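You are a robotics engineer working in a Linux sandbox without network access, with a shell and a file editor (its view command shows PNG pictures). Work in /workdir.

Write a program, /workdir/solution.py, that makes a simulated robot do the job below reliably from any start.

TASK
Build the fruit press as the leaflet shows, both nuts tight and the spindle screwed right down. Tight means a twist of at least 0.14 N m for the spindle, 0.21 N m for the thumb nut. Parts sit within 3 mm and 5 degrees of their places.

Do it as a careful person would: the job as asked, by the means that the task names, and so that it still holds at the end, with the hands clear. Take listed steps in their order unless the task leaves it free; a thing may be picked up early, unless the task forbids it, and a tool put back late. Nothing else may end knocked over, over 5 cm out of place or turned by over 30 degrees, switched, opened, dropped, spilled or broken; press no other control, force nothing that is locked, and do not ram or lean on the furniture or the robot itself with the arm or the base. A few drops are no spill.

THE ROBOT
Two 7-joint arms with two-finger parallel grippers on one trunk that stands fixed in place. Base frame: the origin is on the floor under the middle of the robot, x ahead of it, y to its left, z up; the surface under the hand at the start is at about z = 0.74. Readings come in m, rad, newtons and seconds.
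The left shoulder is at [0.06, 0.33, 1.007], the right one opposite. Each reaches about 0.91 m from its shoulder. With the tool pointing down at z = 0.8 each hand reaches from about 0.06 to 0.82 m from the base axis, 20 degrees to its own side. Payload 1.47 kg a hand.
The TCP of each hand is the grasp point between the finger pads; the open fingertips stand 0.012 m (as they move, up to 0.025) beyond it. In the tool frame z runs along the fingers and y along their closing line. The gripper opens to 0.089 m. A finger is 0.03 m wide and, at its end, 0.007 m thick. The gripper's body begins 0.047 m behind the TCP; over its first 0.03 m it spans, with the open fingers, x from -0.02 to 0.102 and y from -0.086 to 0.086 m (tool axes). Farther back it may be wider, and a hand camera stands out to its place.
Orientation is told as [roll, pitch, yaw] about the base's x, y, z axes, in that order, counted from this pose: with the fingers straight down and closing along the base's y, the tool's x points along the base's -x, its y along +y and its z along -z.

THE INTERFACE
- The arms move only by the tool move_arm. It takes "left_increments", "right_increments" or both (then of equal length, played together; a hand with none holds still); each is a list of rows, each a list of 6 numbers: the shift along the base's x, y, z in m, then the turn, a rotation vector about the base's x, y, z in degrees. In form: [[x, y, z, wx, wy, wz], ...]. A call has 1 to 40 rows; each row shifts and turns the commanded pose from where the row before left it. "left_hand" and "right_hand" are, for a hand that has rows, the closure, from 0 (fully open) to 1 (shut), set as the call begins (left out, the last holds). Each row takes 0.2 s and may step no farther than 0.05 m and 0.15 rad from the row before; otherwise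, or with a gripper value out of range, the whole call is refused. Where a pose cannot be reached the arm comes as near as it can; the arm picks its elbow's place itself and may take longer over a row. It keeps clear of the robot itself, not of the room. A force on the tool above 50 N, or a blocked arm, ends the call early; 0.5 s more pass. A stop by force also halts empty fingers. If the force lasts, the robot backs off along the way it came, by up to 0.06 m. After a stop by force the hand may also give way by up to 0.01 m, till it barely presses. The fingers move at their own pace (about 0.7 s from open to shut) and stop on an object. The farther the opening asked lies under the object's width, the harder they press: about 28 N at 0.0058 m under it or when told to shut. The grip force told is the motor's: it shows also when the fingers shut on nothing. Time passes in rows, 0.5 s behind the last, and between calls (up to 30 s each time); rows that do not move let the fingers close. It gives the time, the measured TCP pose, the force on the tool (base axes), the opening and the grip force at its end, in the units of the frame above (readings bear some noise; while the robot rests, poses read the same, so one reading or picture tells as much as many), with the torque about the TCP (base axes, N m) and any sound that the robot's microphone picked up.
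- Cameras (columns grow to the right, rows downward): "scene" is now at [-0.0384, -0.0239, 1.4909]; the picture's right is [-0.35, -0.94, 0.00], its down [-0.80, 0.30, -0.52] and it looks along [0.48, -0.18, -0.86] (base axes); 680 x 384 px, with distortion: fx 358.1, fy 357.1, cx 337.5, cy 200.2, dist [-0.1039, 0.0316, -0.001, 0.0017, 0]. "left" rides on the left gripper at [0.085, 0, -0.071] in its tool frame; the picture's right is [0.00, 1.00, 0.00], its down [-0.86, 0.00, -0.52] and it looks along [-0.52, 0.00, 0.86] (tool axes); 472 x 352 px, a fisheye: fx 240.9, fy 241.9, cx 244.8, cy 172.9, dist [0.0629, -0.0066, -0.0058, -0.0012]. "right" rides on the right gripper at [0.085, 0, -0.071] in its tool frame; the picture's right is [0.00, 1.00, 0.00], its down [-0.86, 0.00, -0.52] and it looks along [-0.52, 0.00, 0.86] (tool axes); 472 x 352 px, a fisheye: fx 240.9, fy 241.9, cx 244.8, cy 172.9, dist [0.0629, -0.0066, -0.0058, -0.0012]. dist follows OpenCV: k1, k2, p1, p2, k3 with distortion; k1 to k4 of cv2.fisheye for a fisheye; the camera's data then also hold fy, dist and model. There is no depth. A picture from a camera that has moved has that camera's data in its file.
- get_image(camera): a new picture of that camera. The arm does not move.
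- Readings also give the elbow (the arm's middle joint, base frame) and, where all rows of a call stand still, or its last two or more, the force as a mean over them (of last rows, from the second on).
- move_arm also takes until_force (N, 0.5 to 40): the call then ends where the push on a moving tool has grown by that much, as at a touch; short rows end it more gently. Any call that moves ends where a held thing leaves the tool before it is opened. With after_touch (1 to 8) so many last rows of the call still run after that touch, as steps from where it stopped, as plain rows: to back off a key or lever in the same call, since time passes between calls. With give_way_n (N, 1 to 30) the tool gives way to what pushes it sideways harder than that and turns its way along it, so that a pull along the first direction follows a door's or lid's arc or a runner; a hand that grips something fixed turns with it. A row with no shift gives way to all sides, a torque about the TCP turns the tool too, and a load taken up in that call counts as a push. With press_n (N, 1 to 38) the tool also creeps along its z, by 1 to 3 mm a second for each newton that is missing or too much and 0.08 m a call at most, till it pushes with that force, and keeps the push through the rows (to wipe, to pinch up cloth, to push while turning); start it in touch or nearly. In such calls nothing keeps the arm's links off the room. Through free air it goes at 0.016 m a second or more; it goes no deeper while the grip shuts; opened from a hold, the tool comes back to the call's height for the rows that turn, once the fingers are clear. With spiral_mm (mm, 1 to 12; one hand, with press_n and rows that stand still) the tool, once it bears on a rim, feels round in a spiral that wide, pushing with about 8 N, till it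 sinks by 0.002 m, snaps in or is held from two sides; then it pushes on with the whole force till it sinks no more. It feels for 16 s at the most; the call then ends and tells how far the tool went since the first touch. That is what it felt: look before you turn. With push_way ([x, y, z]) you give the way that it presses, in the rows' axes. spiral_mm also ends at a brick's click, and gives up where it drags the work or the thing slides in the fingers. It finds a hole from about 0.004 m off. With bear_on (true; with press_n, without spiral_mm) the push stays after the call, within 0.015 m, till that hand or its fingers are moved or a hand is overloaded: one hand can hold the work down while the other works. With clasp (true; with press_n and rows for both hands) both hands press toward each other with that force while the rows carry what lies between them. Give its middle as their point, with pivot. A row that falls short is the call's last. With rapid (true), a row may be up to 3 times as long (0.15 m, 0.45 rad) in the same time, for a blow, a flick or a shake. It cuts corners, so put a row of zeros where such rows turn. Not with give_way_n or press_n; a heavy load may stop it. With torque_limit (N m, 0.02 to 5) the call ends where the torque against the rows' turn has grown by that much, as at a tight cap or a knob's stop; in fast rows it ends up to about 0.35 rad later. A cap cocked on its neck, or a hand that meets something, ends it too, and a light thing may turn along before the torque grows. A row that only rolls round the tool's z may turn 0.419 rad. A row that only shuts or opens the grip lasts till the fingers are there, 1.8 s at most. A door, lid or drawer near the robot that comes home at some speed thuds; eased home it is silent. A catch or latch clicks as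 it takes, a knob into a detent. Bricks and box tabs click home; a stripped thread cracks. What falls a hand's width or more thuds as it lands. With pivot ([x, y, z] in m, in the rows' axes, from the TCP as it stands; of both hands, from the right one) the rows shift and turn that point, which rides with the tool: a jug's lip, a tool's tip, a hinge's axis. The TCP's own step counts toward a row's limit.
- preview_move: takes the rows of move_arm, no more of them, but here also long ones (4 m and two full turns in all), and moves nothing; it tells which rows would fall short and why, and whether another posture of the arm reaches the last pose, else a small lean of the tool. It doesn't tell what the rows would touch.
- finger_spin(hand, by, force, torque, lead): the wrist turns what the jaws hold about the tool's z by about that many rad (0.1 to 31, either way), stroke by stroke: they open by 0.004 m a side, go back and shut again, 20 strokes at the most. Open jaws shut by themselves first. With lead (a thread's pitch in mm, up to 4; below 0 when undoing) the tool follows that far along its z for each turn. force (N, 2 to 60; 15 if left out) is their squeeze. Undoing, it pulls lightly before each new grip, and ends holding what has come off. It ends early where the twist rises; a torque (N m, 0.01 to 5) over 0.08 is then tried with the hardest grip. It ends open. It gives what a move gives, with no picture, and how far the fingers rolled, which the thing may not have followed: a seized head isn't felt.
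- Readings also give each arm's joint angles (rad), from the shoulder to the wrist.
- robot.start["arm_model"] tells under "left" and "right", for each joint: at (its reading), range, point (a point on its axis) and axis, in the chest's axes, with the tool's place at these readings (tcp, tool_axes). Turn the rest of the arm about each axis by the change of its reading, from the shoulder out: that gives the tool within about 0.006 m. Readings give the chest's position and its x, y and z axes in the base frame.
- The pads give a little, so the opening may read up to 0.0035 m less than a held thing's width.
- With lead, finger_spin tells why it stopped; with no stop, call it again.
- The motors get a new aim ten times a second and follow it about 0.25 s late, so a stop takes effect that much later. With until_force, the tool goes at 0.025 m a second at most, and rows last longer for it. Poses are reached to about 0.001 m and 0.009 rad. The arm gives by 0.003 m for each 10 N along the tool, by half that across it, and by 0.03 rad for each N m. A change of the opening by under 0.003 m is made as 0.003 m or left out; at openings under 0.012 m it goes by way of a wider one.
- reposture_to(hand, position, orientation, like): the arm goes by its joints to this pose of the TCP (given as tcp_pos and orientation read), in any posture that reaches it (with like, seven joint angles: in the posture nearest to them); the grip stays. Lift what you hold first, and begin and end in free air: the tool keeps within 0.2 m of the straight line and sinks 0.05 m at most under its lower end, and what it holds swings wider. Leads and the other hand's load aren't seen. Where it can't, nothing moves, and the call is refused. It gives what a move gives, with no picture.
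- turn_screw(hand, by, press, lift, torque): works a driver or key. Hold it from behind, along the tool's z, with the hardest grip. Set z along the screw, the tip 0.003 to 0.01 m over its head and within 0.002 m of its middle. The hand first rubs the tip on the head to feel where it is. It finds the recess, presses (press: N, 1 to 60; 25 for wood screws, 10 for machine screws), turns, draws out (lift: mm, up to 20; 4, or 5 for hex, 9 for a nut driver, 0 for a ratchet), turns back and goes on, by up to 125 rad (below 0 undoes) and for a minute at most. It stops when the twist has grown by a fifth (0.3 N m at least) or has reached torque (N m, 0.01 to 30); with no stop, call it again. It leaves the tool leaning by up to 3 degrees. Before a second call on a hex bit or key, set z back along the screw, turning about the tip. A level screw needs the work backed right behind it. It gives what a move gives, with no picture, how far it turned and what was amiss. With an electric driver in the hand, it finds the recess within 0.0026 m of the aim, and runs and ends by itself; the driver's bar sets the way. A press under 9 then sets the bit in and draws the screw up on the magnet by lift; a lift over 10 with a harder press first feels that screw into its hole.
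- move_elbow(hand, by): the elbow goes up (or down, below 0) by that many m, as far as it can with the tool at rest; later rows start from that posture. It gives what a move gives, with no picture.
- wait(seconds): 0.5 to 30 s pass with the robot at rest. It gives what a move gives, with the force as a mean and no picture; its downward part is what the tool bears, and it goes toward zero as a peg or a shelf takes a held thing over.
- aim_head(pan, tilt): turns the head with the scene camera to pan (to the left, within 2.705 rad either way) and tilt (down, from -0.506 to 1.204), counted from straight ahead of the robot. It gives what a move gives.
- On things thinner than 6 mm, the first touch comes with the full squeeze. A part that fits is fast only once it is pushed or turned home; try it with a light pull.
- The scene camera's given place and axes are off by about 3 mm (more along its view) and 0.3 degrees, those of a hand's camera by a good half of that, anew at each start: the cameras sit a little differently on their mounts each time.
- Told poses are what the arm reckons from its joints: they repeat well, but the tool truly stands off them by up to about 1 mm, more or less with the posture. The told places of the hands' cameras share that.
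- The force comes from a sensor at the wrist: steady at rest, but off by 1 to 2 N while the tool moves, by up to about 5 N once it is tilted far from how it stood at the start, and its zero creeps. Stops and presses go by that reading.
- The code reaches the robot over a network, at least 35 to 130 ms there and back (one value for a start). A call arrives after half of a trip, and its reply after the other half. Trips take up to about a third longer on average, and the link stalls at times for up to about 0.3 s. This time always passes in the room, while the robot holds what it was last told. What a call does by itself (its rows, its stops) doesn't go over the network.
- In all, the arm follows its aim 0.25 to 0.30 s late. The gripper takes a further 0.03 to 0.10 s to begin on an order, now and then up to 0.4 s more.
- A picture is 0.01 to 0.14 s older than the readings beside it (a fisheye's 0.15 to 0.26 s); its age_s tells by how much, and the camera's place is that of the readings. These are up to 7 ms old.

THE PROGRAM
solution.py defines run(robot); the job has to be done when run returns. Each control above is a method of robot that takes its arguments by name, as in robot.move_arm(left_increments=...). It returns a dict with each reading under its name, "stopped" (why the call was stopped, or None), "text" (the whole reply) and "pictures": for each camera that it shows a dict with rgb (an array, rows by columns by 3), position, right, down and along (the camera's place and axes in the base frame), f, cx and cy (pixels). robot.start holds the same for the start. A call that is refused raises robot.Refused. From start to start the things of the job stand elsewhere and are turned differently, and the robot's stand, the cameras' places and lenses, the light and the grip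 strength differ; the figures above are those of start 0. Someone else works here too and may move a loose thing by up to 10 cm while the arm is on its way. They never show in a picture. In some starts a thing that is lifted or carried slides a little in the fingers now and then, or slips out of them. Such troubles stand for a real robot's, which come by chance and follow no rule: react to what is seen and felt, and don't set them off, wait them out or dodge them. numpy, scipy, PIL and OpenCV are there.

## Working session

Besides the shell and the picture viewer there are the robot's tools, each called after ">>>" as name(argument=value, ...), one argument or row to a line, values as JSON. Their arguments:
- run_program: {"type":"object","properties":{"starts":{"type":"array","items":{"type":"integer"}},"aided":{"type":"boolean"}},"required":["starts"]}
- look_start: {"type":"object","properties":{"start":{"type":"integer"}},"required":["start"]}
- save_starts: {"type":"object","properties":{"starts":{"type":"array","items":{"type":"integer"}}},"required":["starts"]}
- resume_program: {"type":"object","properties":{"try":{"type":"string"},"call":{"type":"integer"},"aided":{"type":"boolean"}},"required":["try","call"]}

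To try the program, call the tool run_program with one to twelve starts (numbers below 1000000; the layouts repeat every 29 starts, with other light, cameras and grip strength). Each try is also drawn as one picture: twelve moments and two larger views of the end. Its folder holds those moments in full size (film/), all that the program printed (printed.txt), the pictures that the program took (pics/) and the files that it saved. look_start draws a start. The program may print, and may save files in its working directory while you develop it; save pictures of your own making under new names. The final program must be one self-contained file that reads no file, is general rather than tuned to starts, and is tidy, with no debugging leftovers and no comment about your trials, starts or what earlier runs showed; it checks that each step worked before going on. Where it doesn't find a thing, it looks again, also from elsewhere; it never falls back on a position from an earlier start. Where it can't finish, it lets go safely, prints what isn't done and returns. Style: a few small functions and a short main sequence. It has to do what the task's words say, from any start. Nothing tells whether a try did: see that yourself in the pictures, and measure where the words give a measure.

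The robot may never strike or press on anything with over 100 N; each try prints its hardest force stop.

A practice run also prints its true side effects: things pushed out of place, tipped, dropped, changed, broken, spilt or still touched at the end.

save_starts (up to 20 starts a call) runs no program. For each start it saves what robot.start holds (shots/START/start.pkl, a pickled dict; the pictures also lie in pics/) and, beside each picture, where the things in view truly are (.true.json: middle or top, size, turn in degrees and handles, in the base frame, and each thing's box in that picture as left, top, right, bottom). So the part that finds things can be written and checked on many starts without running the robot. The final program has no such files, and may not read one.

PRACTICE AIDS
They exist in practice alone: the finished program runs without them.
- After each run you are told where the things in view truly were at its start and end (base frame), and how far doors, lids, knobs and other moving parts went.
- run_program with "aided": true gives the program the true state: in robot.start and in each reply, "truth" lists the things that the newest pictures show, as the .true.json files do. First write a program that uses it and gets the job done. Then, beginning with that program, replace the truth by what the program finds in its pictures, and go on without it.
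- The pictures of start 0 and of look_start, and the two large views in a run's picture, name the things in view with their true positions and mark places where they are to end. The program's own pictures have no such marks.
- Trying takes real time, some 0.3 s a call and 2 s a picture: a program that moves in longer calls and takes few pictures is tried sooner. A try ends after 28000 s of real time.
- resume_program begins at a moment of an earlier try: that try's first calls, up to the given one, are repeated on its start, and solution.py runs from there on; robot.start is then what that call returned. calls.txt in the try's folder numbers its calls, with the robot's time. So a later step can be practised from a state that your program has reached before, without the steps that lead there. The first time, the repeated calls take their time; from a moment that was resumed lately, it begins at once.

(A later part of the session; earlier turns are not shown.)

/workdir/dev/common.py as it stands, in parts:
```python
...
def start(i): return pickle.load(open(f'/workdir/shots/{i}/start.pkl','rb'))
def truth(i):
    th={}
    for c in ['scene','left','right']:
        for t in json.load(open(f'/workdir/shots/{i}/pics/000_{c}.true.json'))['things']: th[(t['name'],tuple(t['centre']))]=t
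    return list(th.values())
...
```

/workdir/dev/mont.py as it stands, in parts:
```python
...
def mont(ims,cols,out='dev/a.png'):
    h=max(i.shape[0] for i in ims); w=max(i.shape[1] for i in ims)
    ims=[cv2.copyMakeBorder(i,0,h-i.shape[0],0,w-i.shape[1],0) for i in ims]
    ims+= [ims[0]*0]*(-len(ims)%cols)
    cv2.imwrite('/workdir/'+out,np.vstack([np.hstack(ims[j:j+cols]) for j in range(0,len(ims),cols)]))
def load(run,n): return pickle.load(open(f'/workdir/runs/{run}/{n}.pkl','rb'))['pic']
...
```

```bash
cd /workdir; cat src/vision.py src/search.py src/hand.py dev/e1.py
```

```text
# ---------------------------------------------------------------- pictures

class View:
    """A picture with its camera. `others` are the (shape, pose) pairs that may hide things."""

    def __init__(self, picture, mount=np.eye(4), others=()):
        self.lens, self.others = picture, others
        self.told = frame(picture["position"])
        axes = np.array([picture[name] for name in ("right", "down", "along")]).T
        self.told[:3, :3] = Rotation.from_matrix(axes).as_matrix()
        self.pose = self.told @ mount
        self.image = cv2.GaussianBlur(picture["rgb"].astype(np.float32), (0, 0), 0.6)

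    def project(self, points, camera=None):
        x, y, z = np.moveaxis(apply(inverse(self.pose if camera is None else camera), points), -1, 0)
        k = self.lens["dist"]
        if self.lens["model"] == "fisheye":
            radius = np.hypot(x, y) + 1e-9
            angle = np.minimum(np.arctan2(radius, z), 1.3)
            scale = angle * np.polyval([*k[::-1], 1], angle ** 2) / radius
            u, v = x * scale, y * scale
        else:
            x, y = x / np.maximum(z, 1e-3), y / np.maximum(z, 1e-3)
            square = x * x + y * y
            scale = np.polyval([k[4], k[1], k[0], 1], np.minimum(square, 3))
            u = x * scale + 2 * k[2] * x * y + k[3] * (square + 2 * x * x)
            v = y * scale + 2 * k[3] * x * y + k[2] * (square + 2 * y * y)
        return np.stack([self.lens["cx"] + self.lens["f"] * u, self.lens["cy"] + self.lens["fy"] * v], -1)

    def inside(self, pixels, margin=4):
        height, width = self.image.shape[:2]
        return np.all((pixels > margin) & (pixels < (width - 1 - margin, height - 1 - margin)), -1)

    def sample(self, pixels, image=None):
        pixels = pixels.astype(np.float32)
        return cv2.remap(self.image if image is None else image, pixels, None, cv2.INTER_LINEAR,
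                         borderMode=cv2.BORDER_REPLICATE)

    def hidden(self, points, things):
        """Which points lie behind one of the things, given as (shape, pose) pairs."""
        eye = self.pose[:3, 3]
        length = np.linalg.norm(eye - points, axis=1, keepdims=True)
        steps = np.r_[np.arange(1, 30, 2), np.arange(32, 330, 5)] * MM
        rays = points[:, None] + np.minimum(steps, length - 0.03)[..., None] * ((eye - points) / length)[:, None]
        hidden = np.zeros(len(points), bool)
        for shape, pose in things:
            hidden[~hidden] = distance(shape, apply(inverse(pose), rays[~hidden])).min(1) < -0.2 * MM
        return hidden

    def outline(self, shape, pose, step=4 * MM):
        """The edge points of a shape that this picture should show, in the shape's own frame."""
        eye = apply(inverse(pose), self.pose[:3, 3])
        points, ways = map(np.vstack, zip(*(solid.edges(eye, step) for solid in shape if solid.seen)))
        keep = (np.abs(distance(shape, points)) < 0.2 * MM) & self.inside(self.project(apply(pose, points)))
        keep[keep] = ~self.hidden(apply(pose, points[keep]), [(shape, pose), *self.others])
        return points[keep], ways[keep]

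    def normals(self, points, ways):
        along = self.project(points + ways * MM) - self.project(points)
        return along[..., ::-1] * (1, -1) / (np.linalg.norm(along, axis=-1, keepdims=True) + 1e-9)

    def nearest_edges(self, pixels, normals, reach):
        """For each pixel, how far along its normal the picture's edge lies, and its contrast."""
        offsets = np.arange(-reach - 1, reach + 1.1, 0.5)
        line = pixels[:, None] + offsets[:, None] * normals[:, None]
        along = normals[:, None, ::-1] * (1, -1)
        profile = sum(self.sample(line + side * along) for side in (-1.2, 0, 1.2)) / 3
        level = profile.mean((1, 2))[:, None] + 30
        slope = np.linalg.norm(profile[:, 2:] - profile[:, :-2], axis=-1) / level
        before, here, after = slope[:, :-2], slope[:, 1:-1], slope[:, 2:]
        peaks = np.where((here >= before) & (here > after), here, 0)
        best = np.argmax(np.sqrt(peaks) * np.exp(-(offsets[2:-2] / reach) ** 2), axis=1)
        before, here, after, peak = (a[np.arange(len(best)), best] for a in (before, here, after, peaks))
        between = np.clip(0.25 * (before - after) / np.minimum(before - 2 * here + after, -1e-6), -0.25, 0.25)
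        return offsets[2:-2][best] + between, peak


def tones(rgb):
    """Redness, blueness and brightness on a log scale."""
    red, green, blue = np.moveaxis(np.log(np.asarray(rgb, np.float32) + 6), -1, 0)
    return np.stack([red - green, blue - green, green], -1)


def table_grid(low, high, step):
    xs, ys = np.meshgrid(np.arange(low[0], high[0], step), np.arange(low[1], high[1], step), indexing="ij")
    return np.stack([xs, ys, 0 * xs + TABLE_Z], -1)


def likeness(view, colour):
    """How well each pixel's tone, counted from the table's, lies within a colour's bounds."""
    tone = tones(view.image) - view.table
    low, high = np.transpose(colour)
    return np.clip(np.minimum(tone - low, high - tone) / (0.06, 0.08, 0.2) + 0.5, 0, 1).prod(-1).astype(np.float32)


def search(view, shape, colour, rest, yaws, low, high, count=3, step=3 * MM):
    """The poses on the table where a shape best covers pixels of its colour, with their scores."""
    like, grid = likeness(view, colour), table_grid(low, high, step)
    corners = np.vstack([apply(rest, solid.edges(np.ones(3), 0.01)[0]) for solid in shape])
    span = int(np.hypot(*corners[:, :2].T).max() / step) + 4
    patch = table_grid((-span * step,) * 2, ((span + 0.5) * step,) * 2, step) * (1, 1, 0)
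    top = corners[:, 2].max()
    heights = np.linspace(top - 2 * MM, 4 * MM, 1 + int(top / 0.025))
    layers = []
    for z in heights:
        pixels = view.project(grid + (0, 0, z))
        layers.append(view.sample(pixels, like) * view.inside(pixels, 0))
    scores = []
    for yaw in yaws:
        back = inverse(frame(turn=(0, 0, yaw)) @ rest)
        gaps = np.array([distance(shape, apply(back, patch + (0, 0, z))) for z in heights])
        inner, outer = gaps < 0, (gaps > 4 * MM) & (gaps < 9 * MM)
        kernels = (inner / inner.sum() - outer / outer.sum()).astype(np.float32)
        scores.append(sum(cv2.filter2D(layer, -1, kernel, borderType=cv2.BORDER_CONSTANT)
                          for layer, kernel in zip(layers, kernels)))
    best, turn = np.max(scores, 0), np.argmax(scores, 0)
    found = []
    for _ in range(count):
        at = np.unravel_index(best.argmax(), best.shape)
        found.append((float(best[at]), frame(grid[at], (0, 0, yaws[turn[at]])) @ rest))
        best[np.linalg.norm(grid - grid[at], axis=-1) < 0.025] = -1
    return found


# ---------------------------------------------------------------- the hands

class Trouble(Exception):
    """A step did not go as it should."""


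FULL_OPENING = 88.8 * MM
DOWN = frame(turn=(0, 180, 0))


def aimed(at, bearing=0.0, lean=0.0):
    """A tool pose, fingers down, its camera side toward a bearing and leaning to that side."""
    return frame(at, (0, 0, bearing + 180)) @ frame(turn=(0, -lean, 0)) @ DOWN


def shifted(pose, x=0.0, y=0.0, z=0.0):
    return frame((x, y, z)) @ pose


def wrapped(degrees):
    return (degrees + 180) % 360 - 180


def bearing_of(vector):
    return np.degrees(np.arctan2(vector[1], vector[0]))


def turn_of(pose):
    return Rotation.from_matrix(pose[:3, :3]).as_rotvec(degrees=True)


def finger_reach(opening):
    """How far the fingertips stand beyond the TCP."""
    return np.sqrt(0.055 ** 2 - (opening / 2 - 0.009) ** 2) - 0.030


def gripper(opening):
    """The shape of the gripper in the tool frame."""
    half, tip = opening / MM / 2, finger_reach(opening) / MM
    shape = [Solid((36, 110), (-65, -47)), Solid((54, 124), (-95, -65)), Solid((74, 110), (-150, -95)),
             Solid(84, (-250, -150)), Solid((30, 36), (-135, -88), (-45, 0, 0)),
             Solid((32, 30), (-95, -62), (86, 0, 0)), Solid((50, 14), (-125, -95), (55, 0, 0))]
    for width, thickness, start, end in ((30, 7, 40, 0), (18, 14.5, 36, 6), (28, 19, 48, 36),
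                                         (22, 27, 55, 48), (22, 43, 85, 55)):
        shape += both(lambda s: Solid((width, thickness), (tip - start, tip - end),
                                      (0, s * (half + thickness / 2), 0)))
    return shape


class Hand:
    """One arm with its gripper and camera. `latest` holds the robot's newest reply."""

    def __init__(self, robot, side, latest):
        self.robot, self.side, self.latest = robot, side, latest
        self.shoulder = np.add(robot.start["arm_model"][side]["point"][0], robot.start["chest position"]) \
            if "arm_model" in robot.start else np.array([0.06, 0.33 if side == "left" else -0.33, 1.007])
        self.mount, self.table = np.eye(4), None

    def read(self, name):
        return np.array(self.latest[f"{self.side}_{name}"])

    def call(self, control, **arguments):
        reply = getattr(self.robot, control)(**arguments)
        self.latest.update(reply)
        return reply

    @property
    def pose(self):
        turn = Rotation.from_euler("xyz", self.read("orientation")).as_rotvec(degrees=True)
        return frame(self.read("tcp_pos"), turn) @ DOWN

    def heading(self, pose):
        return bearing_of(apply(pose, (0, 0, -0.247)) - self.shoulder)

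    def split(self, pose):
        """A pose as place, swing from the vertical and twist, the twist kept off the wrist's stop."""
        axis = np.cross((0, 0, -1), pose[:3, 2])
        swing = axis / (np.linalg.norm(axis) + 1e-12) * np.degrees(np.arccos(np.clip(-pose[2, 2], -1, 1)))
        twist = bearing_of((frame(turn=-swing) @ pose)[:3, 0])
        return np.r_[pose[:3, 3], swing, self.heading(pose) + wrapped(twist - self.heading(pose))]

    def rows(self, poses, step, turn):
        """The increments that lead from where the tool is through the poses."""
        path = [self.pose]
        for pose in poses:
            start, end = self.split(path[-1]), self.split(pose)
            change = end - start
            angle = np.linalg.norm(change[3:6]) * 0.6 + np.linalg.norm(change[3:])
            angle = min(angle, np.linalg.norm(change[3:6]) + abs(change[6]))
            count = int(max(np.linalg.norm(change[:3]) / step, angle / turn)) + 1
            for state in np.linspace(start, end, count + 1)[1:]:
                path.append(frame(state[:3], state[3:6]) @ aimed((0, 0, 0), state[6]))
        return [[*map(float, b[:3, 3] - a[:3, 3]), *map(float, turn_of(b @ inverse(a)))]
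                for a, b in zip(path, path[1:])]

    def play(self, rows, opening=None, **options):
        """Run rows. Returns why they were stopped, if they were."""
        if opening is not None:
            options[f"{self.side}_hand"] = float(np.clip(1 - opening / FULL_OPENING, 0, 1))
        for first in range(0, len(rows), 40):
            reply = self.call("move_arm", **{f"{self.side}_increments": rows[first:first + 40]}, **options)
            if any("out of reach" in key for key in reply):
                raise Trouble(f"the {self.side} arm fell short")
            if reply["stopped"]:
                return reply["stopped"]
        return None

    def move(self, *poses, pace=1.0, opening=None, settle=0):
        """Move through free air."""
        rows = self.rows(poses, 0.048 * pace, 8.4 * pace) + [[0.0] * 6] * settle
        stopped = self.play(rows, opening, rapid=pace > 1)
        if stopped:
            raise Trouble(stopped)

    def reposture(self, pose):
        """Go to a pose with the elbow up and the wrist mid-range."""
        sign = -1 if self.side == "left" else 1
        heading, twist = np.radians([self.heading(pose), self.split(pose)[6]])
        self.call("reposture_to", hand=self.side, position=pose[:3, 3].tolist(),
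                  orientation=Rotation.from_matrix((pose @ DOWN)[:3, :3]).as_euler("xyz").tolist(),
                  like=[sign * heading, 0, 0, 1.8, 0, 1.0, sign * (heading - twist)])

    def look(self, others=()):
        picture = self.call("get_image", camera=self.side)["pictures"][self.side]
        view = View(picture, self.mount, [(gripper(self.read("grip_width")), self.pose), *others])
        view.tool = self.pose
        return view
import pickle
def run(robot):
    latest=dict(robot.start)
    L,R=Hand(robot,'left',latest),Hand(robot,'right',latest)
    L.reposture(aimed((0.25,0.55,1.1),45))
    out=[]
    for k,(r,h) in enumerate([(0.36,45),(0.62,42),(0.62,8),(0.60,-26),(0.36,-35)]):
        p=aimed(R.shoulder*(1,1,0)+around(r,h,1.06),h,-18)
        if k==0: R.reposture(p)
        else: R.move(p,pace=2,settle=1)
        v=R.look(); out.append((v.lens,v.tool,latest['right_joint angles']))
    print(latest['clock'],[o[2] for o in out][-1])
    pickle.dump(out,open('survey.pkl','wb'))
```

```bash
cd /workdir; cat dev/common.py dev/geofit.py dev/mont.py; ls runs/008_start29 runs/008_start29/pics; cat shots/0/pics/000_scene.true.json | head -60
```

```text
import sys,pickle,json,glob,time
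sys.path.insert(0,'/workdir/dev')
from mont import mont,load
for f in ['geometry','parts','vision','search']: exec(open(f'/workdir/src/{f}.py').read())
def start(i): return pickle.load(open(f'/workdir/shots/{i}/start.pkl','rb'))
def truth(i):
    th={}
    for c in ['scene','left','right']:
        for t in json.load(open(f'/workdir/shots/{i}/pics/000_{c}.true.json'))['things']: th[(t['name'],tuple(t['centre']))]=t
    return list(th.values())
def yaw(T): return np.degrees(np.arctan2(T[1,0],T[0,0]))
"""dev: fit shape parameters, poses and camera mount to survey pictures"""
import sys,pickle
sys.path.insert(0,'/workdir/dev')
exec(open('/workdir/src/geometry.py').read()); exec(open('/workdir/src/vision.py').read())
from mont import mont,load
FING=[Solid((44,40),(-50,16),at=(0,s*62,0)) for s in(-1,1)]+[Solid((60,200),(-100,-36))]
CAM=np.eye(4); CAM[:3,:3]=Rotation.from_matrix(np.array([[0,1,0],[-.855,0,-.5185],[-.5185,0,.855]]).T).as_matrix(); CAM[:3,3]=[.086,0,-.0705]
def view(run,n):
    v=View(load(run,n)); v.others=[(FING,v.told@inverse(CAM))]; v.name=n; return v
def mountof(P): return frame([P['m%d'%i]*MM for i in range(3)],[P['m%d'%i] for i in range(3,6)])
def fit(items,P,free,reaches=(6,4,3,2,2,1.5,1.5),step=4*MM,prior=None,quiet=False):
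    """items: (shapefn, posefn, views)"""
    P0=dict(P)
    for reach in reaches:
        A=[];b=[];W=[]
        for sf,pf,views in items:
            for v in views:
                v.pose=v.told@mountof(P); shape,pose=sf(P),pf(P)
                def raw(Q):
                    cam=v.told@mountof(Q); po=pf(Q); eye=apply(inverse(po),cam[:3,3])
                    pts,ways=map(np.vstack,zip(*(s.edges(eye,step) for s in sf(Q) if s.seen)))
                    return pts,ways,po,cam
                pts,ways,po,cam=raw(P)
                keep=(np.abs(distance(shape,pts))<0.2*MM)&v.inside(v.project(apply(pose,pts)))
                keep[keep]=~v.hidden(apply(pose,pts[keep]),[(shape,pose),*v.others])
                if keep.sum()<3: continue
                X=apply(pose,pts[keep]); px=v.project(X); n=v.normals(X,ways[keep]@pose[:3,:3].T)
                off,pk=v.nearest_edges(px,n,reach)
                J=[]
                for k in free:
                    for e in (1e-3,-1e-3):
                        q,_,po,cam=raw(P|{k:P[k]+e})
                        if len(q)==len(pts): break
                    J.append(((v.project(apply(po,q[keep]),cam)-px)*n).sum(1)/e)
                A.append(np.array(J).T);b.append(off);W.append(np.clip((pk-0.02)/0.06,0,1))
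        A,b,W=np.vstack(A),np.concatenate(b),np.concatenate(W)
        d=np.zeros(len(free))
        for it in range(6):
            w=W/(1+((b-A@d)/(0.3*reach))**2)
            H=A.T@(A*w[:,None])+np.eye(len(free))*0.3
            d=np.linalg.solve(H,A.T@(w*b))
        for k,x in zip(free,d): P[k]+=x
    r=b-A@d
    if not quiet:
        print('rms',np.sqrt((w*r*r).sum()/w.sum()).round(3),'n',w.sum().round(),'of',len(w))
        print(', '.join(f'{k}={P[k]:.2f}(±{s:.2f})' for k,s in zip(free,np.sqrt(np.diag(np.linalg.inv(H))))))
    return P
def draw(v,things,scale=3,pad=14,step=2*MM,box=None,size=None):
    pts=np.vstack([v.project(apply(pose,v.outline(shape,pose,step)[0])) for shape,pose in things])
    h,w=v.image.shape[:2]
    if len(pts)==0: lo,hi=np.array([0,0]),np.array([w,h])
    else: lo=np.maximum(pts.min(0)-pad,0).astype(int); hi=np.minimum(pts.max(0)+pad,(w,h)).astype(int)
    if box is not None: lo,hi=np.array(box[:2]),np.array(box[2:])
    if size: scale=size/max(hi-lo)
    im=np.clip(v.lens['rgb'][lo[1]:hi[1],lo[0]:hi[0],::-1]*1.3,0,255).astype(np.uint8)
    im=cv2.resize(im,None,fx=scale,fy=scale,interpolation=cv2.INTER_CUBIC)
    for p in (pts-lo+.5)*scale-.5: cv2.circle(im,tuple(np.round(p*16).astype(int)),12,(0,255,0),-1,cv2.LINE_AA,4)
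    cv2.putText(im,getattr(v,'name',''),(3,14),0,0.5,(0,255,255),1)
    return im
def posefn(n): return lambda P: frame(np.array([P[n+'x'],P[n+'y'],P[n+'z']])*MM,(0,0,P[n+'a']))@frame(turn=(P.get(n+'r',0),P.get(n+'p',0),0))
import sys,pickle,cv2,numpy as np
def mont(ims,cols,out='dev/a.png'):
    h=max(i.shape[0] for i in ims); w=max(i.shape[1] for i in ims)
    ims=[cv2.copyMakeBorder(i,0,h-i.shape[0],0,w-i.shape[1],0) for i in ims]
    ims+= [ims[0]*0]*(-len(ims)%cols)
    cv2.imwrite('/workdir/'+out,np.vstack([np.hstack(ims[j:j+cols]) for j in range(0,len(ims),cols)]))
def load(run,n): return pickle.load(open(f'/workdir/runs/{run}/{n}.pkl','rb'))['pic']
if __name__=='__main__':
    run,cols,scale=sys.argv[1],int(sys.argv[2]),float(sys.argv[3])
    ims=[]
    for n in sys.argv[4:]:
        im=np.clip(load(run,n)['rgb'][:,:,::-1]*1.3,0,255).astype(np.uint8)
        im=cv2.resize(im,None,fx=scale,fy=scale,interpolation=cv2.INTER_CUBIC)
        cv2.putText(im,n,(5,20),0,0.6,(0,255,255),1); ims.append(im)
    mont(ims,cols)
runs/008_start29:
calls.txt
film
film.png
pics
printed.txt
solution.py
survey.pkl

runs/008_start29/pics:
000_left.json
000_left.png
000_right.json
000_right.png
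000_scene.json
000_scene.png
004_right.json
004_right.png
006_right.json
006_right.png
008_right.json
008_right.png
011_right.json
011_right.png
013_right.json
013_right.png
{"time_s": 0.0, "things": [{"name": "stave", "centre": [0.476, 0.187, 0.801], "size": [0.022, 0.012, 0.11], "yaw": -78.0, "tilt": 0, "foot_top_z": [0.746, 0.856], "box": [160, 185, 186, 214]}, {"name": "stave", "centre": [0.554, 0.168, 0.801], "size": [0.022, 0.012, 0.11], "yaw": -78.0, "tilt": 0, "foot_top_z": [0.746, 0.856], "box": [164, 156, 189, 183]}, {"name": "stave", "centre": [0.497, 0.087, 0.801], "size": [0.022, 0.012, 0.11], "yaw": -78.0, "tilt": 0, "foot_top_z": [0.746, 0.856], "box": [203, 165, 225, 195]}, {"name": "stave", "centre": [0.568, 0.101, 0.801], "size": [0.022, 0.012, 0.11], "yaw": -78.0, "tilt": 0, "foot_top_z": [0.746, 0.856], "box": [191, 144, 211, 169]}, {"name": "stave", "centre": [0.54, 0.234, 0.801], "size": [0.022, 0.012, 0.11], "yaw": -78.0, "tilt": 0, "foot_top_z": [0.746, 0.856], "box": [136, 169, 162, 197]}, {"name": "stave", "centre": [0.49, 0.12, 0.801], "size": [0.022, 0.012, 0.11], "yaw": -78.0, "tilt": 0, "foot_top_z": [0.746, 0.856], "box": [189, 171, 212, 201]}, {"name": "stave", "centre": [0.574, 0.068, 0.801], "size": [0.022, 0.012, 0.11], "yaw": -78.0, "tilt": 0, "foot_top_z": [0.746, 0.856], "box": [205, 138, 223, 169]}, {"name": "stave", "centre": [0.504, 0.053, 0.801], "size": [0.022, 0.012, 0.11], "yaw": -78.0, "tilt": 0, "foot_top_z": [0.746, 0.856], "box": [217, 159, 237, 188]}, {"name": "stave", "centre": [0.547, 0.201, 0.801], "size": [0.022, 0.012, 0.11], "yaw": -78.0, "tilt": 0, "foot_top_z": [0.746, 0.856], "box": [150, 163, 177, 190]}, {"name": "stave", "centre": [0.47, 0.22, 0.801], "size": [0.022, 0.012, 0.11], "yaw": -78.0, "tilt": 0, "foot_top_z":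 [0.746, 0.856], "box": [145, 192, 173, 221]}, {"name": "stave", "centre": [0.561, 0.135, 0.801], "size": [0.022, 0.012, 0.11], "yaw": -78.0, "tilt": 0, "foot_top_z": [0.746, 0.856], "box": [179, 150, 202, 177]}, {"name": "stave", "centre": [0.483, 0.153, 0.801], "size": [0.022, 0.012, 0.11], "yaw": -78.0, "tilt": 0, "foot_top_z": [0.746, 0.856], "box": [174, 178, 199, 207]}, {"name": "black hoop", "centre": [0.301, 0.11, 0.749], "size": [0.168, 0.134, 0.018], "yaw": -82.0, "tilt": 0, "foot_top_z": [0.74, 0.758], "box": [189, 238, 264, 299]}, {"name": "red top hoop", "centre": [0.475, -0.402, 0.75], "size": [0.168, 0.134, 0.021], "yaw": -84.0, "tilt": 0, "foot_top_z": [0.74, 0.761], "box": [375, 125, 431, 168]}, {"name": "pressing plate", "centre": [0.332, -0.646, 0.761], "size": [0.087, 0.087, 0.042], "yaw": -139.0, "tilt": 0, "foot_top_z": [0.74, 0.782], "box": [491, 147, 526, 177]}, {"name": "pressing block", "centre": [0.476, -0.551, 0.806], "size": [0.046, 0.046, 0.132], "yaw": 106.0, "tilt": 0, "foot_top_z": [0.74, 0.871], "box": [442, 93, 473, 140]}]}
```

View /workdir/start0/pics/000_scene.png

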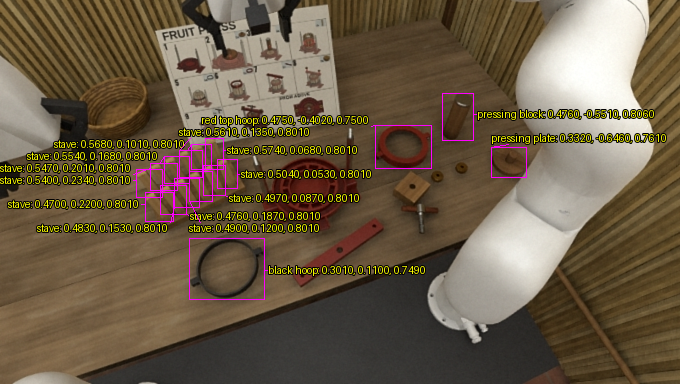

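```bash
cd /workdir; cat > dev/sv.py <<'E'
import sys; sys.path.insert(0,'/workdir/dev')
from common import *
ims=[]
for s in sys.argv[1:]:
    d=glob.glob(f'/workdir/runs/*_start{s}/survey.pkl')[0]
    for pic,tool,j in pickle.load(open(d,'rb')):
        ims.append(pic['rgb'][:,:,::-1].copy())
    ims.append(cv2.resize(cv2.imread(d.replace('survey.pkl','pics/000_scene.png')),(472,266)))
mont(ims,3)
E
python dev/sv.py 29 35; cat runs/008_start29/pics/004_right.json; cat runs/008_start29/calls.txt | cut -c1-200
```

```text
{"position": [0.3551, -0.0342, 1.1515], "right": [0.7116, -0.7026, 0.0012], "down": [-0.6842, -0.6927, 0.2281], "along": [-0.1595, -0.163, -0.9737], "f": 240.9, "cx": 244.8, "cy": 172.9, "fy": 241.9, "dist": [0.0629, -0.0066, -0.0058, -0.0012], "model": "fisheye", "age_s": 0.181}1 3.8 s reposture_to
2 7.4 s reposture_to
3 7.5 s get_image
4 8.8 s move_arm
5 8.9 s get_image
6 10.7 s move_arm
7 10.7 s get_image
8 12.5 s move_arm
9 12.5 s get_image
10 13.9 s move_arm
11 14.0 s get_image
```

View /workdir/dev/a.png

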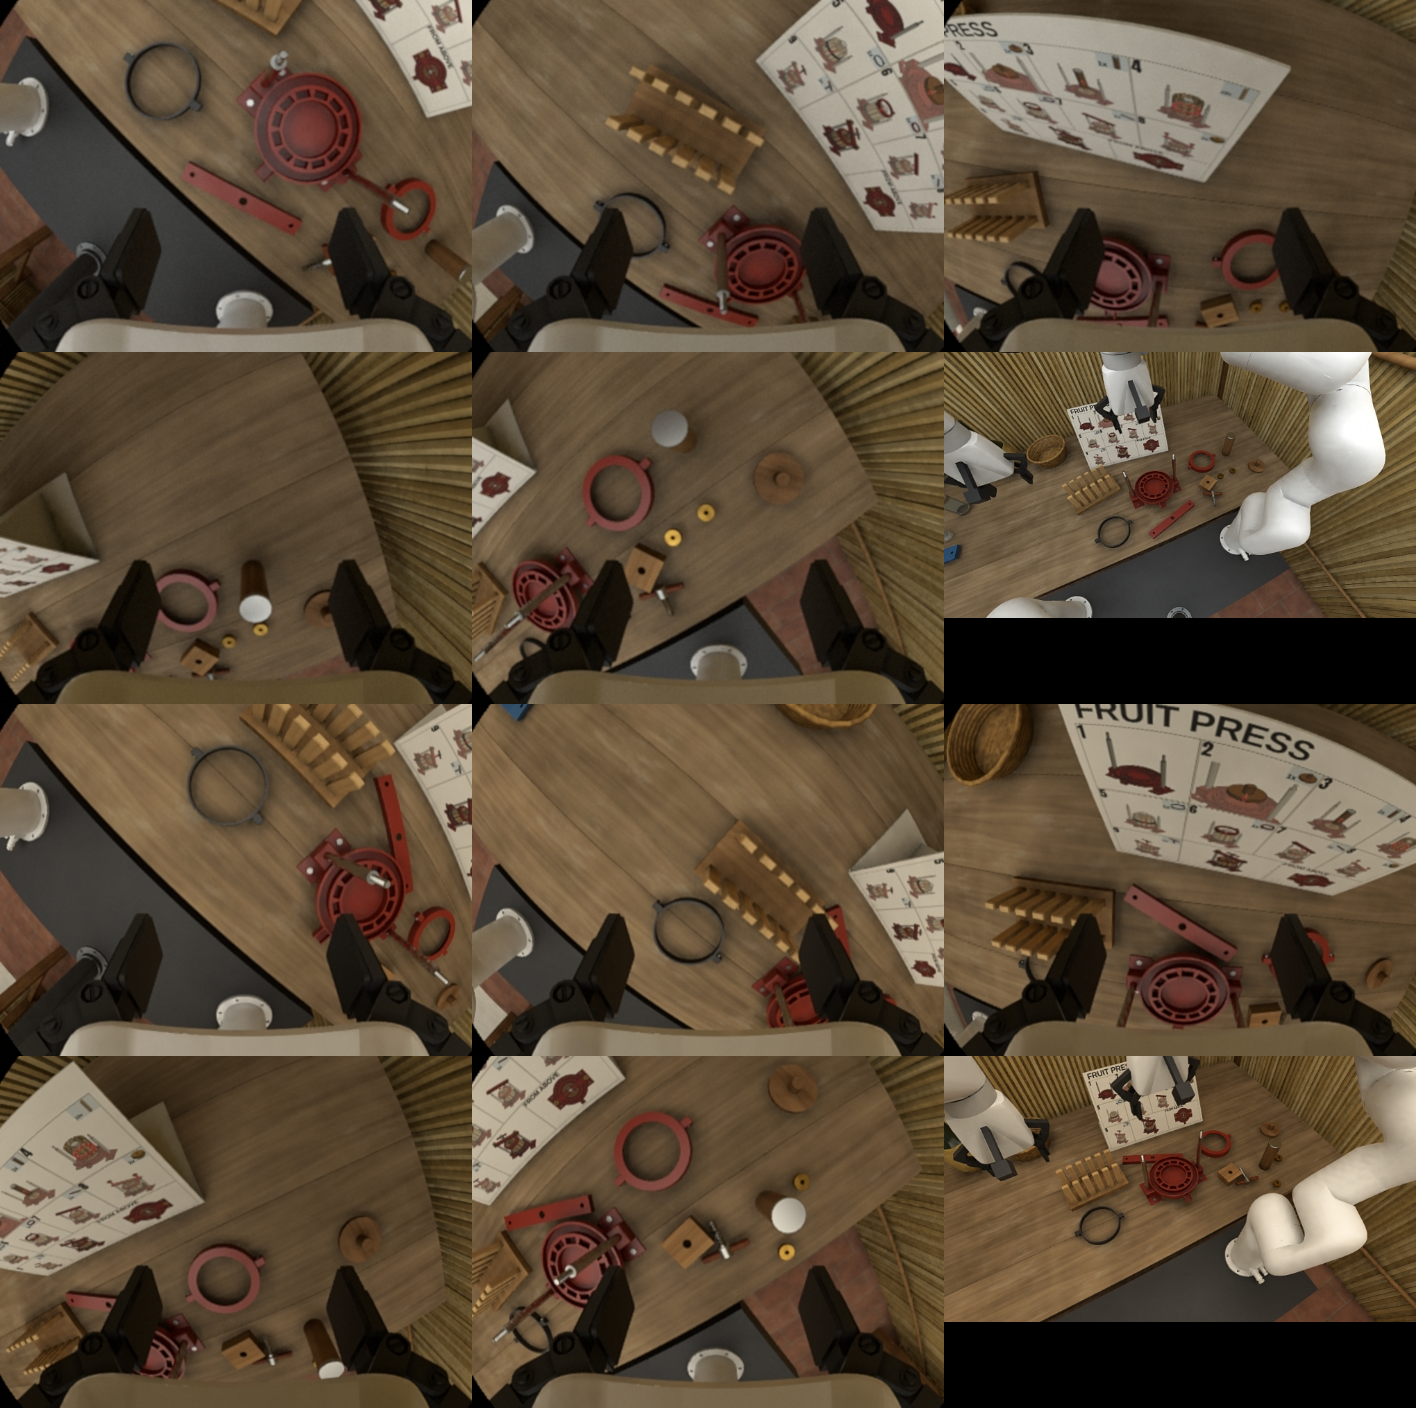

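```bash
cd /workdir; python - <<'E'
import sys; sys.path.insert(0,'dev')
from common import *
B=pickle.load(open('dev/bases.pkl','rb'))
print(type(B), B[0] if not isinstance(B,dict) else list(B.items())[0])
for i in range(29):
    th=truth(i)
    st=np.array([t['centre'] for t in th if t['name']=='stave'])
    r=np.hypot(st[:,0]-.06,st[:,1]+.33)
    o={t['name']:np.hypot(t['centre'][0]-.06,t['centre'][1]+.33).round(2) for t in th if t['name']!='stave'}
    print(i,len(st),r.min().round(2),r.max().round(2),[float(o.get(k,0)) for k in ('black hoop','red top hoop','pressing plate','pressing block')])
s=start(0); print(s['arm_model']['right'])
E
```

```text
<class 'dict'> (0, array([ 0.416, -0.12 ]))
0 12 0.59 0.74 [0.5, 0.42, 0.42, 0.47]
1 12 0.58 0.73 [0.55, 0.4, 0.45, 0.54]
2 12 0.61 0.76 [0.62, 0.47, 0.55, 0.32]
3 12 0.62 0.8 [0.56, 0.55, 0.38, 0.68]
4 12 0.49 0.66 [0.45, 0.46, 0.5, 0.44]
5 12 0.58 0.77 [0.55, 0.45, 0.48, 0.46]
6 12 0.5 0.65 [0.48, 0.47, 0.59, 0.38]
7 12 0.54 0.72 [0.52, 0.51, 0.51, 0.29]
8 12 0.6 0.77 [0.61, 0.6, 0.61, 0.46]
9 12 0.55 0.73 [0.56, 0.44, 0.35, 0.51]
10 12 0.56 0.73 [0.56, 0.5, 0.65, 0.51]
11 12 0.53 0.7 [0.56, 0.5, 0.52, 0.62]
12 12 0.52 0.62 [0.56, 0.48, 0.52, 0.61]
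13 12 0.58 0.76 [0.54, 0.5, 0.42, 0.51]
14 12 0.73 0.87 [0.59, 0.62, 0.82, 0.74]
15 12 0.54 0.69 [0.69, 0.48, 0.48, 0.61]
16 12 0.52 0.63 [0.56, 0.57, 0.51, 0.74]
17 12 0.72 0.83 [0.57, 0.68, 0.57, 0.71]
18 12 0.62 0.8 [0.55, 0.55, 0.61, 0.54]
19 12 0.59 0.75 [0.55, 0.48, 0.61, 0.51]
20 12 0.54 0.66 [0.57, 0.44, 0.58, 0.39]
21 12 0.53 0.68 [0.58, 0.45, 0.33, 0.48]
22 12 0.65 0.82 [0.54, 0.62, 0.62, 0.69]
23 12 0.5 0.65 [0.49, 0.42, 0.56, 0.62]
24 12 0.61 0.73 [0.58, 0.52, 0.58, 0.38]
25 12 0.56 0.69 [0.56, 0.4, 0.48, 0.61]
26 12 0.52 0.67 [0.46, 0.47, 0.59, 0.63]
27 12 0.47 0.62 [0.41, 0.51, 0.51, 0.47]
28 12 0.5 0.67 [0.48, 0.48, 0.43, 0.53]
{'at': [0.43249, 0.04974, 0.15184, 1.40482, -0.00855, 1.68826, -2.55883], 'range': [[-3.05433, 3.05433], [-2.02458, 2.05949], [-3.05433, 3.05433], [-0.05236, 3.15905], [-3.05433, 3.05433], [-1.65806, 3.10669], [-3.05433, 3.05433]], 'point': [[0.06, -0.33, 0.0], [0.06, -0.33, 0.0], [0.0732, -0.3239, 0.2926], [0.117, -0.2949, 0.2901], [0.3937, -0.113, 0.4069], [0.3937, -0.113, 0.4069], [0.4571, -0.0713, 0.3099]], 'axis': [[0.0, 0.0, 1.0], [-0.4192, 0.9079, 0.0], [0.0452, 0.0209, 0.9988], [-0.5516, 0.8341, 0.0075], [0.8289, 0.5471, 0.1165], [-0.5507, 0.8347, -0.0009], [-0.0001, -0.0012, -1.0]], 'slides': [False, False, False, False, False, False, False], 'tcp': [0.4571, -0.0715, 0.1601], 'tool_axes': [[-1.0, -0.0005, 0.0001], [-0.0005, 1.0, -0.0012], [-0.0001, -0.0012, -1.0]]}
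```

```bash
cd /workdir; python - <<'E'
import sys; sys.path.insert(0,'dev')
from common import *
B=pickle.load(open('dev/bases.pkl','rb'))
for i in range(29):
    th=truth(i)
    st=np.array([t['centre'] for t in th if t['name']=='stave'])
    r=np.hypot(st[:,0]-.06,st[:,1]+.33); l=np.hypot(st[:,0]-.06,st[:,1]-.33)
    b=B[i]
    print(i,b,'R base %.2f L base %.2f'%(np.hypot(b[0]-.06,b[1]+.33),np.hypot(b[0]-.06,b[1]-.33)),'R>.69:',(r>.69).sum(),'L rack %.2f-%.2f'%(l.min(),l.max()))
E
```

```text
0 [ 0.416 -0.12 ] R base 0.41 L base 0.57 R>.69: 3 L rack 0.42-0.58
1 [ 0.413 -0.165] R base 0.39 L base 0.61 R>.69: 2 L rack 0.43-0.60
2 [ 0.464 -0.117] R base 0.46 L base 0.60 R>.69: 5 L rack 0.51-0.66
3 [ 0.509 -0.168] R base 0.48 L base 0.67 R>.69: 7 L rack 0.54-0.63
4 [ 0.416 -0.273] R base 0.36 L base 0.70 R>.69: 0 L rack 0.51-0.65
5 [ 0.458 -0.12 ] R base 0.45 L base 0.60 R>.69: 5 L rack 0.52-0.61
6 [ 0.416 -0.267] R base 0.36 L base 0.70 R>.69: 0 L rack 0.51-0.67
7 [ 0.407 -0.114] R base 0.41 L base 0.56 R>.69: 2 L rack 0.39-0.51
8 [ 0.509 -0.165] R base 0.48 L base 0.67 R>.69: 6 L rack 0.59-0.69
9 [ 0.416 -0.12 ] R base 0.41 L base 0.57 R>.69: 3 L rack 0.44-0.53
10 [ 0.464 -0.168] R base 0.44 L base 0.64 R>.69: 2 L rack 0.46-0.60
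11 [ 0.461 -0.168] R base 0.43 L base 0.64 R>.69: 1 L rack 0.48-0.61
12 [ 0.413 -0.165] R base 0.39 L base 0.61 R>.69: 0 L rack 0.47-0.65
13 [ 0.461 -0.117] R base 0.45 L base 0.60 R>.69: 5 L rack 0.51-0.60
14 [ 0.614 -0.171] R base 0.58 L base 0.75 R>.69: 12 L rack 0.62-0.75
15 [ 0.467 -0.219] R base 0.42 L base 0.68 R>.69: 1 L rack 0.51-0.66
16 [ 0.461 -0.27 ] R base 0.41 L base 0.72 R>.69: 0 L rack 0.54-0.72
17 [ 0.614 -0.174] R base 0.58 L base 0.75 R>.69: 12 L rack 0.61-0.78
18 [ 0.515 -0.168] R base 0.48 L base 0.67 R>.69: 8 L rack 0.53-0.64
19 [ 0.47  -0.117] R base 0.46 L base 0.61 R>.69: 5 L rack 0.43-0.58
20 [ 0.422 -0.123] R base 0.42 L base 0.58 R>.69: 0 L rack 0.44-0.62
21 [ 0.416 -0.114] R base 0.42 L base 0.57 R>.69: 0 L rack 0.43-0.60
22 [ 0.554 -0.21 ] R base 0.51 L base 0.73 R>.69: 10 L rack 0.59-0.70
23 [ 0.413 -0.21 ] R base 0.37 L base 0.65 R>.69: 0 L rack 0.53-0.70
24 [ 0.455 -0.12 ] R base 0.45 L base 0.60 R>.69: 5 L rack 0.47-0.64
25 [ 0.413 -0.168] R base 0.39 L base 0.61 R>.69: 1 L rack 0.44-0.61
26 [ 0.458 -0.264] R base 0.40 L base 0.72 R>.69: 0 L rack 0.54-0.70
27 [ 0.413 -0.27 ] R base 0.36 L base 0.70 R>.69: 0 L rack 0.51-0.67
28 [ 0.419 -0.222] R base 0.37 L base 0.66 R>.69: 0 L rack 0.47-0.60
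```

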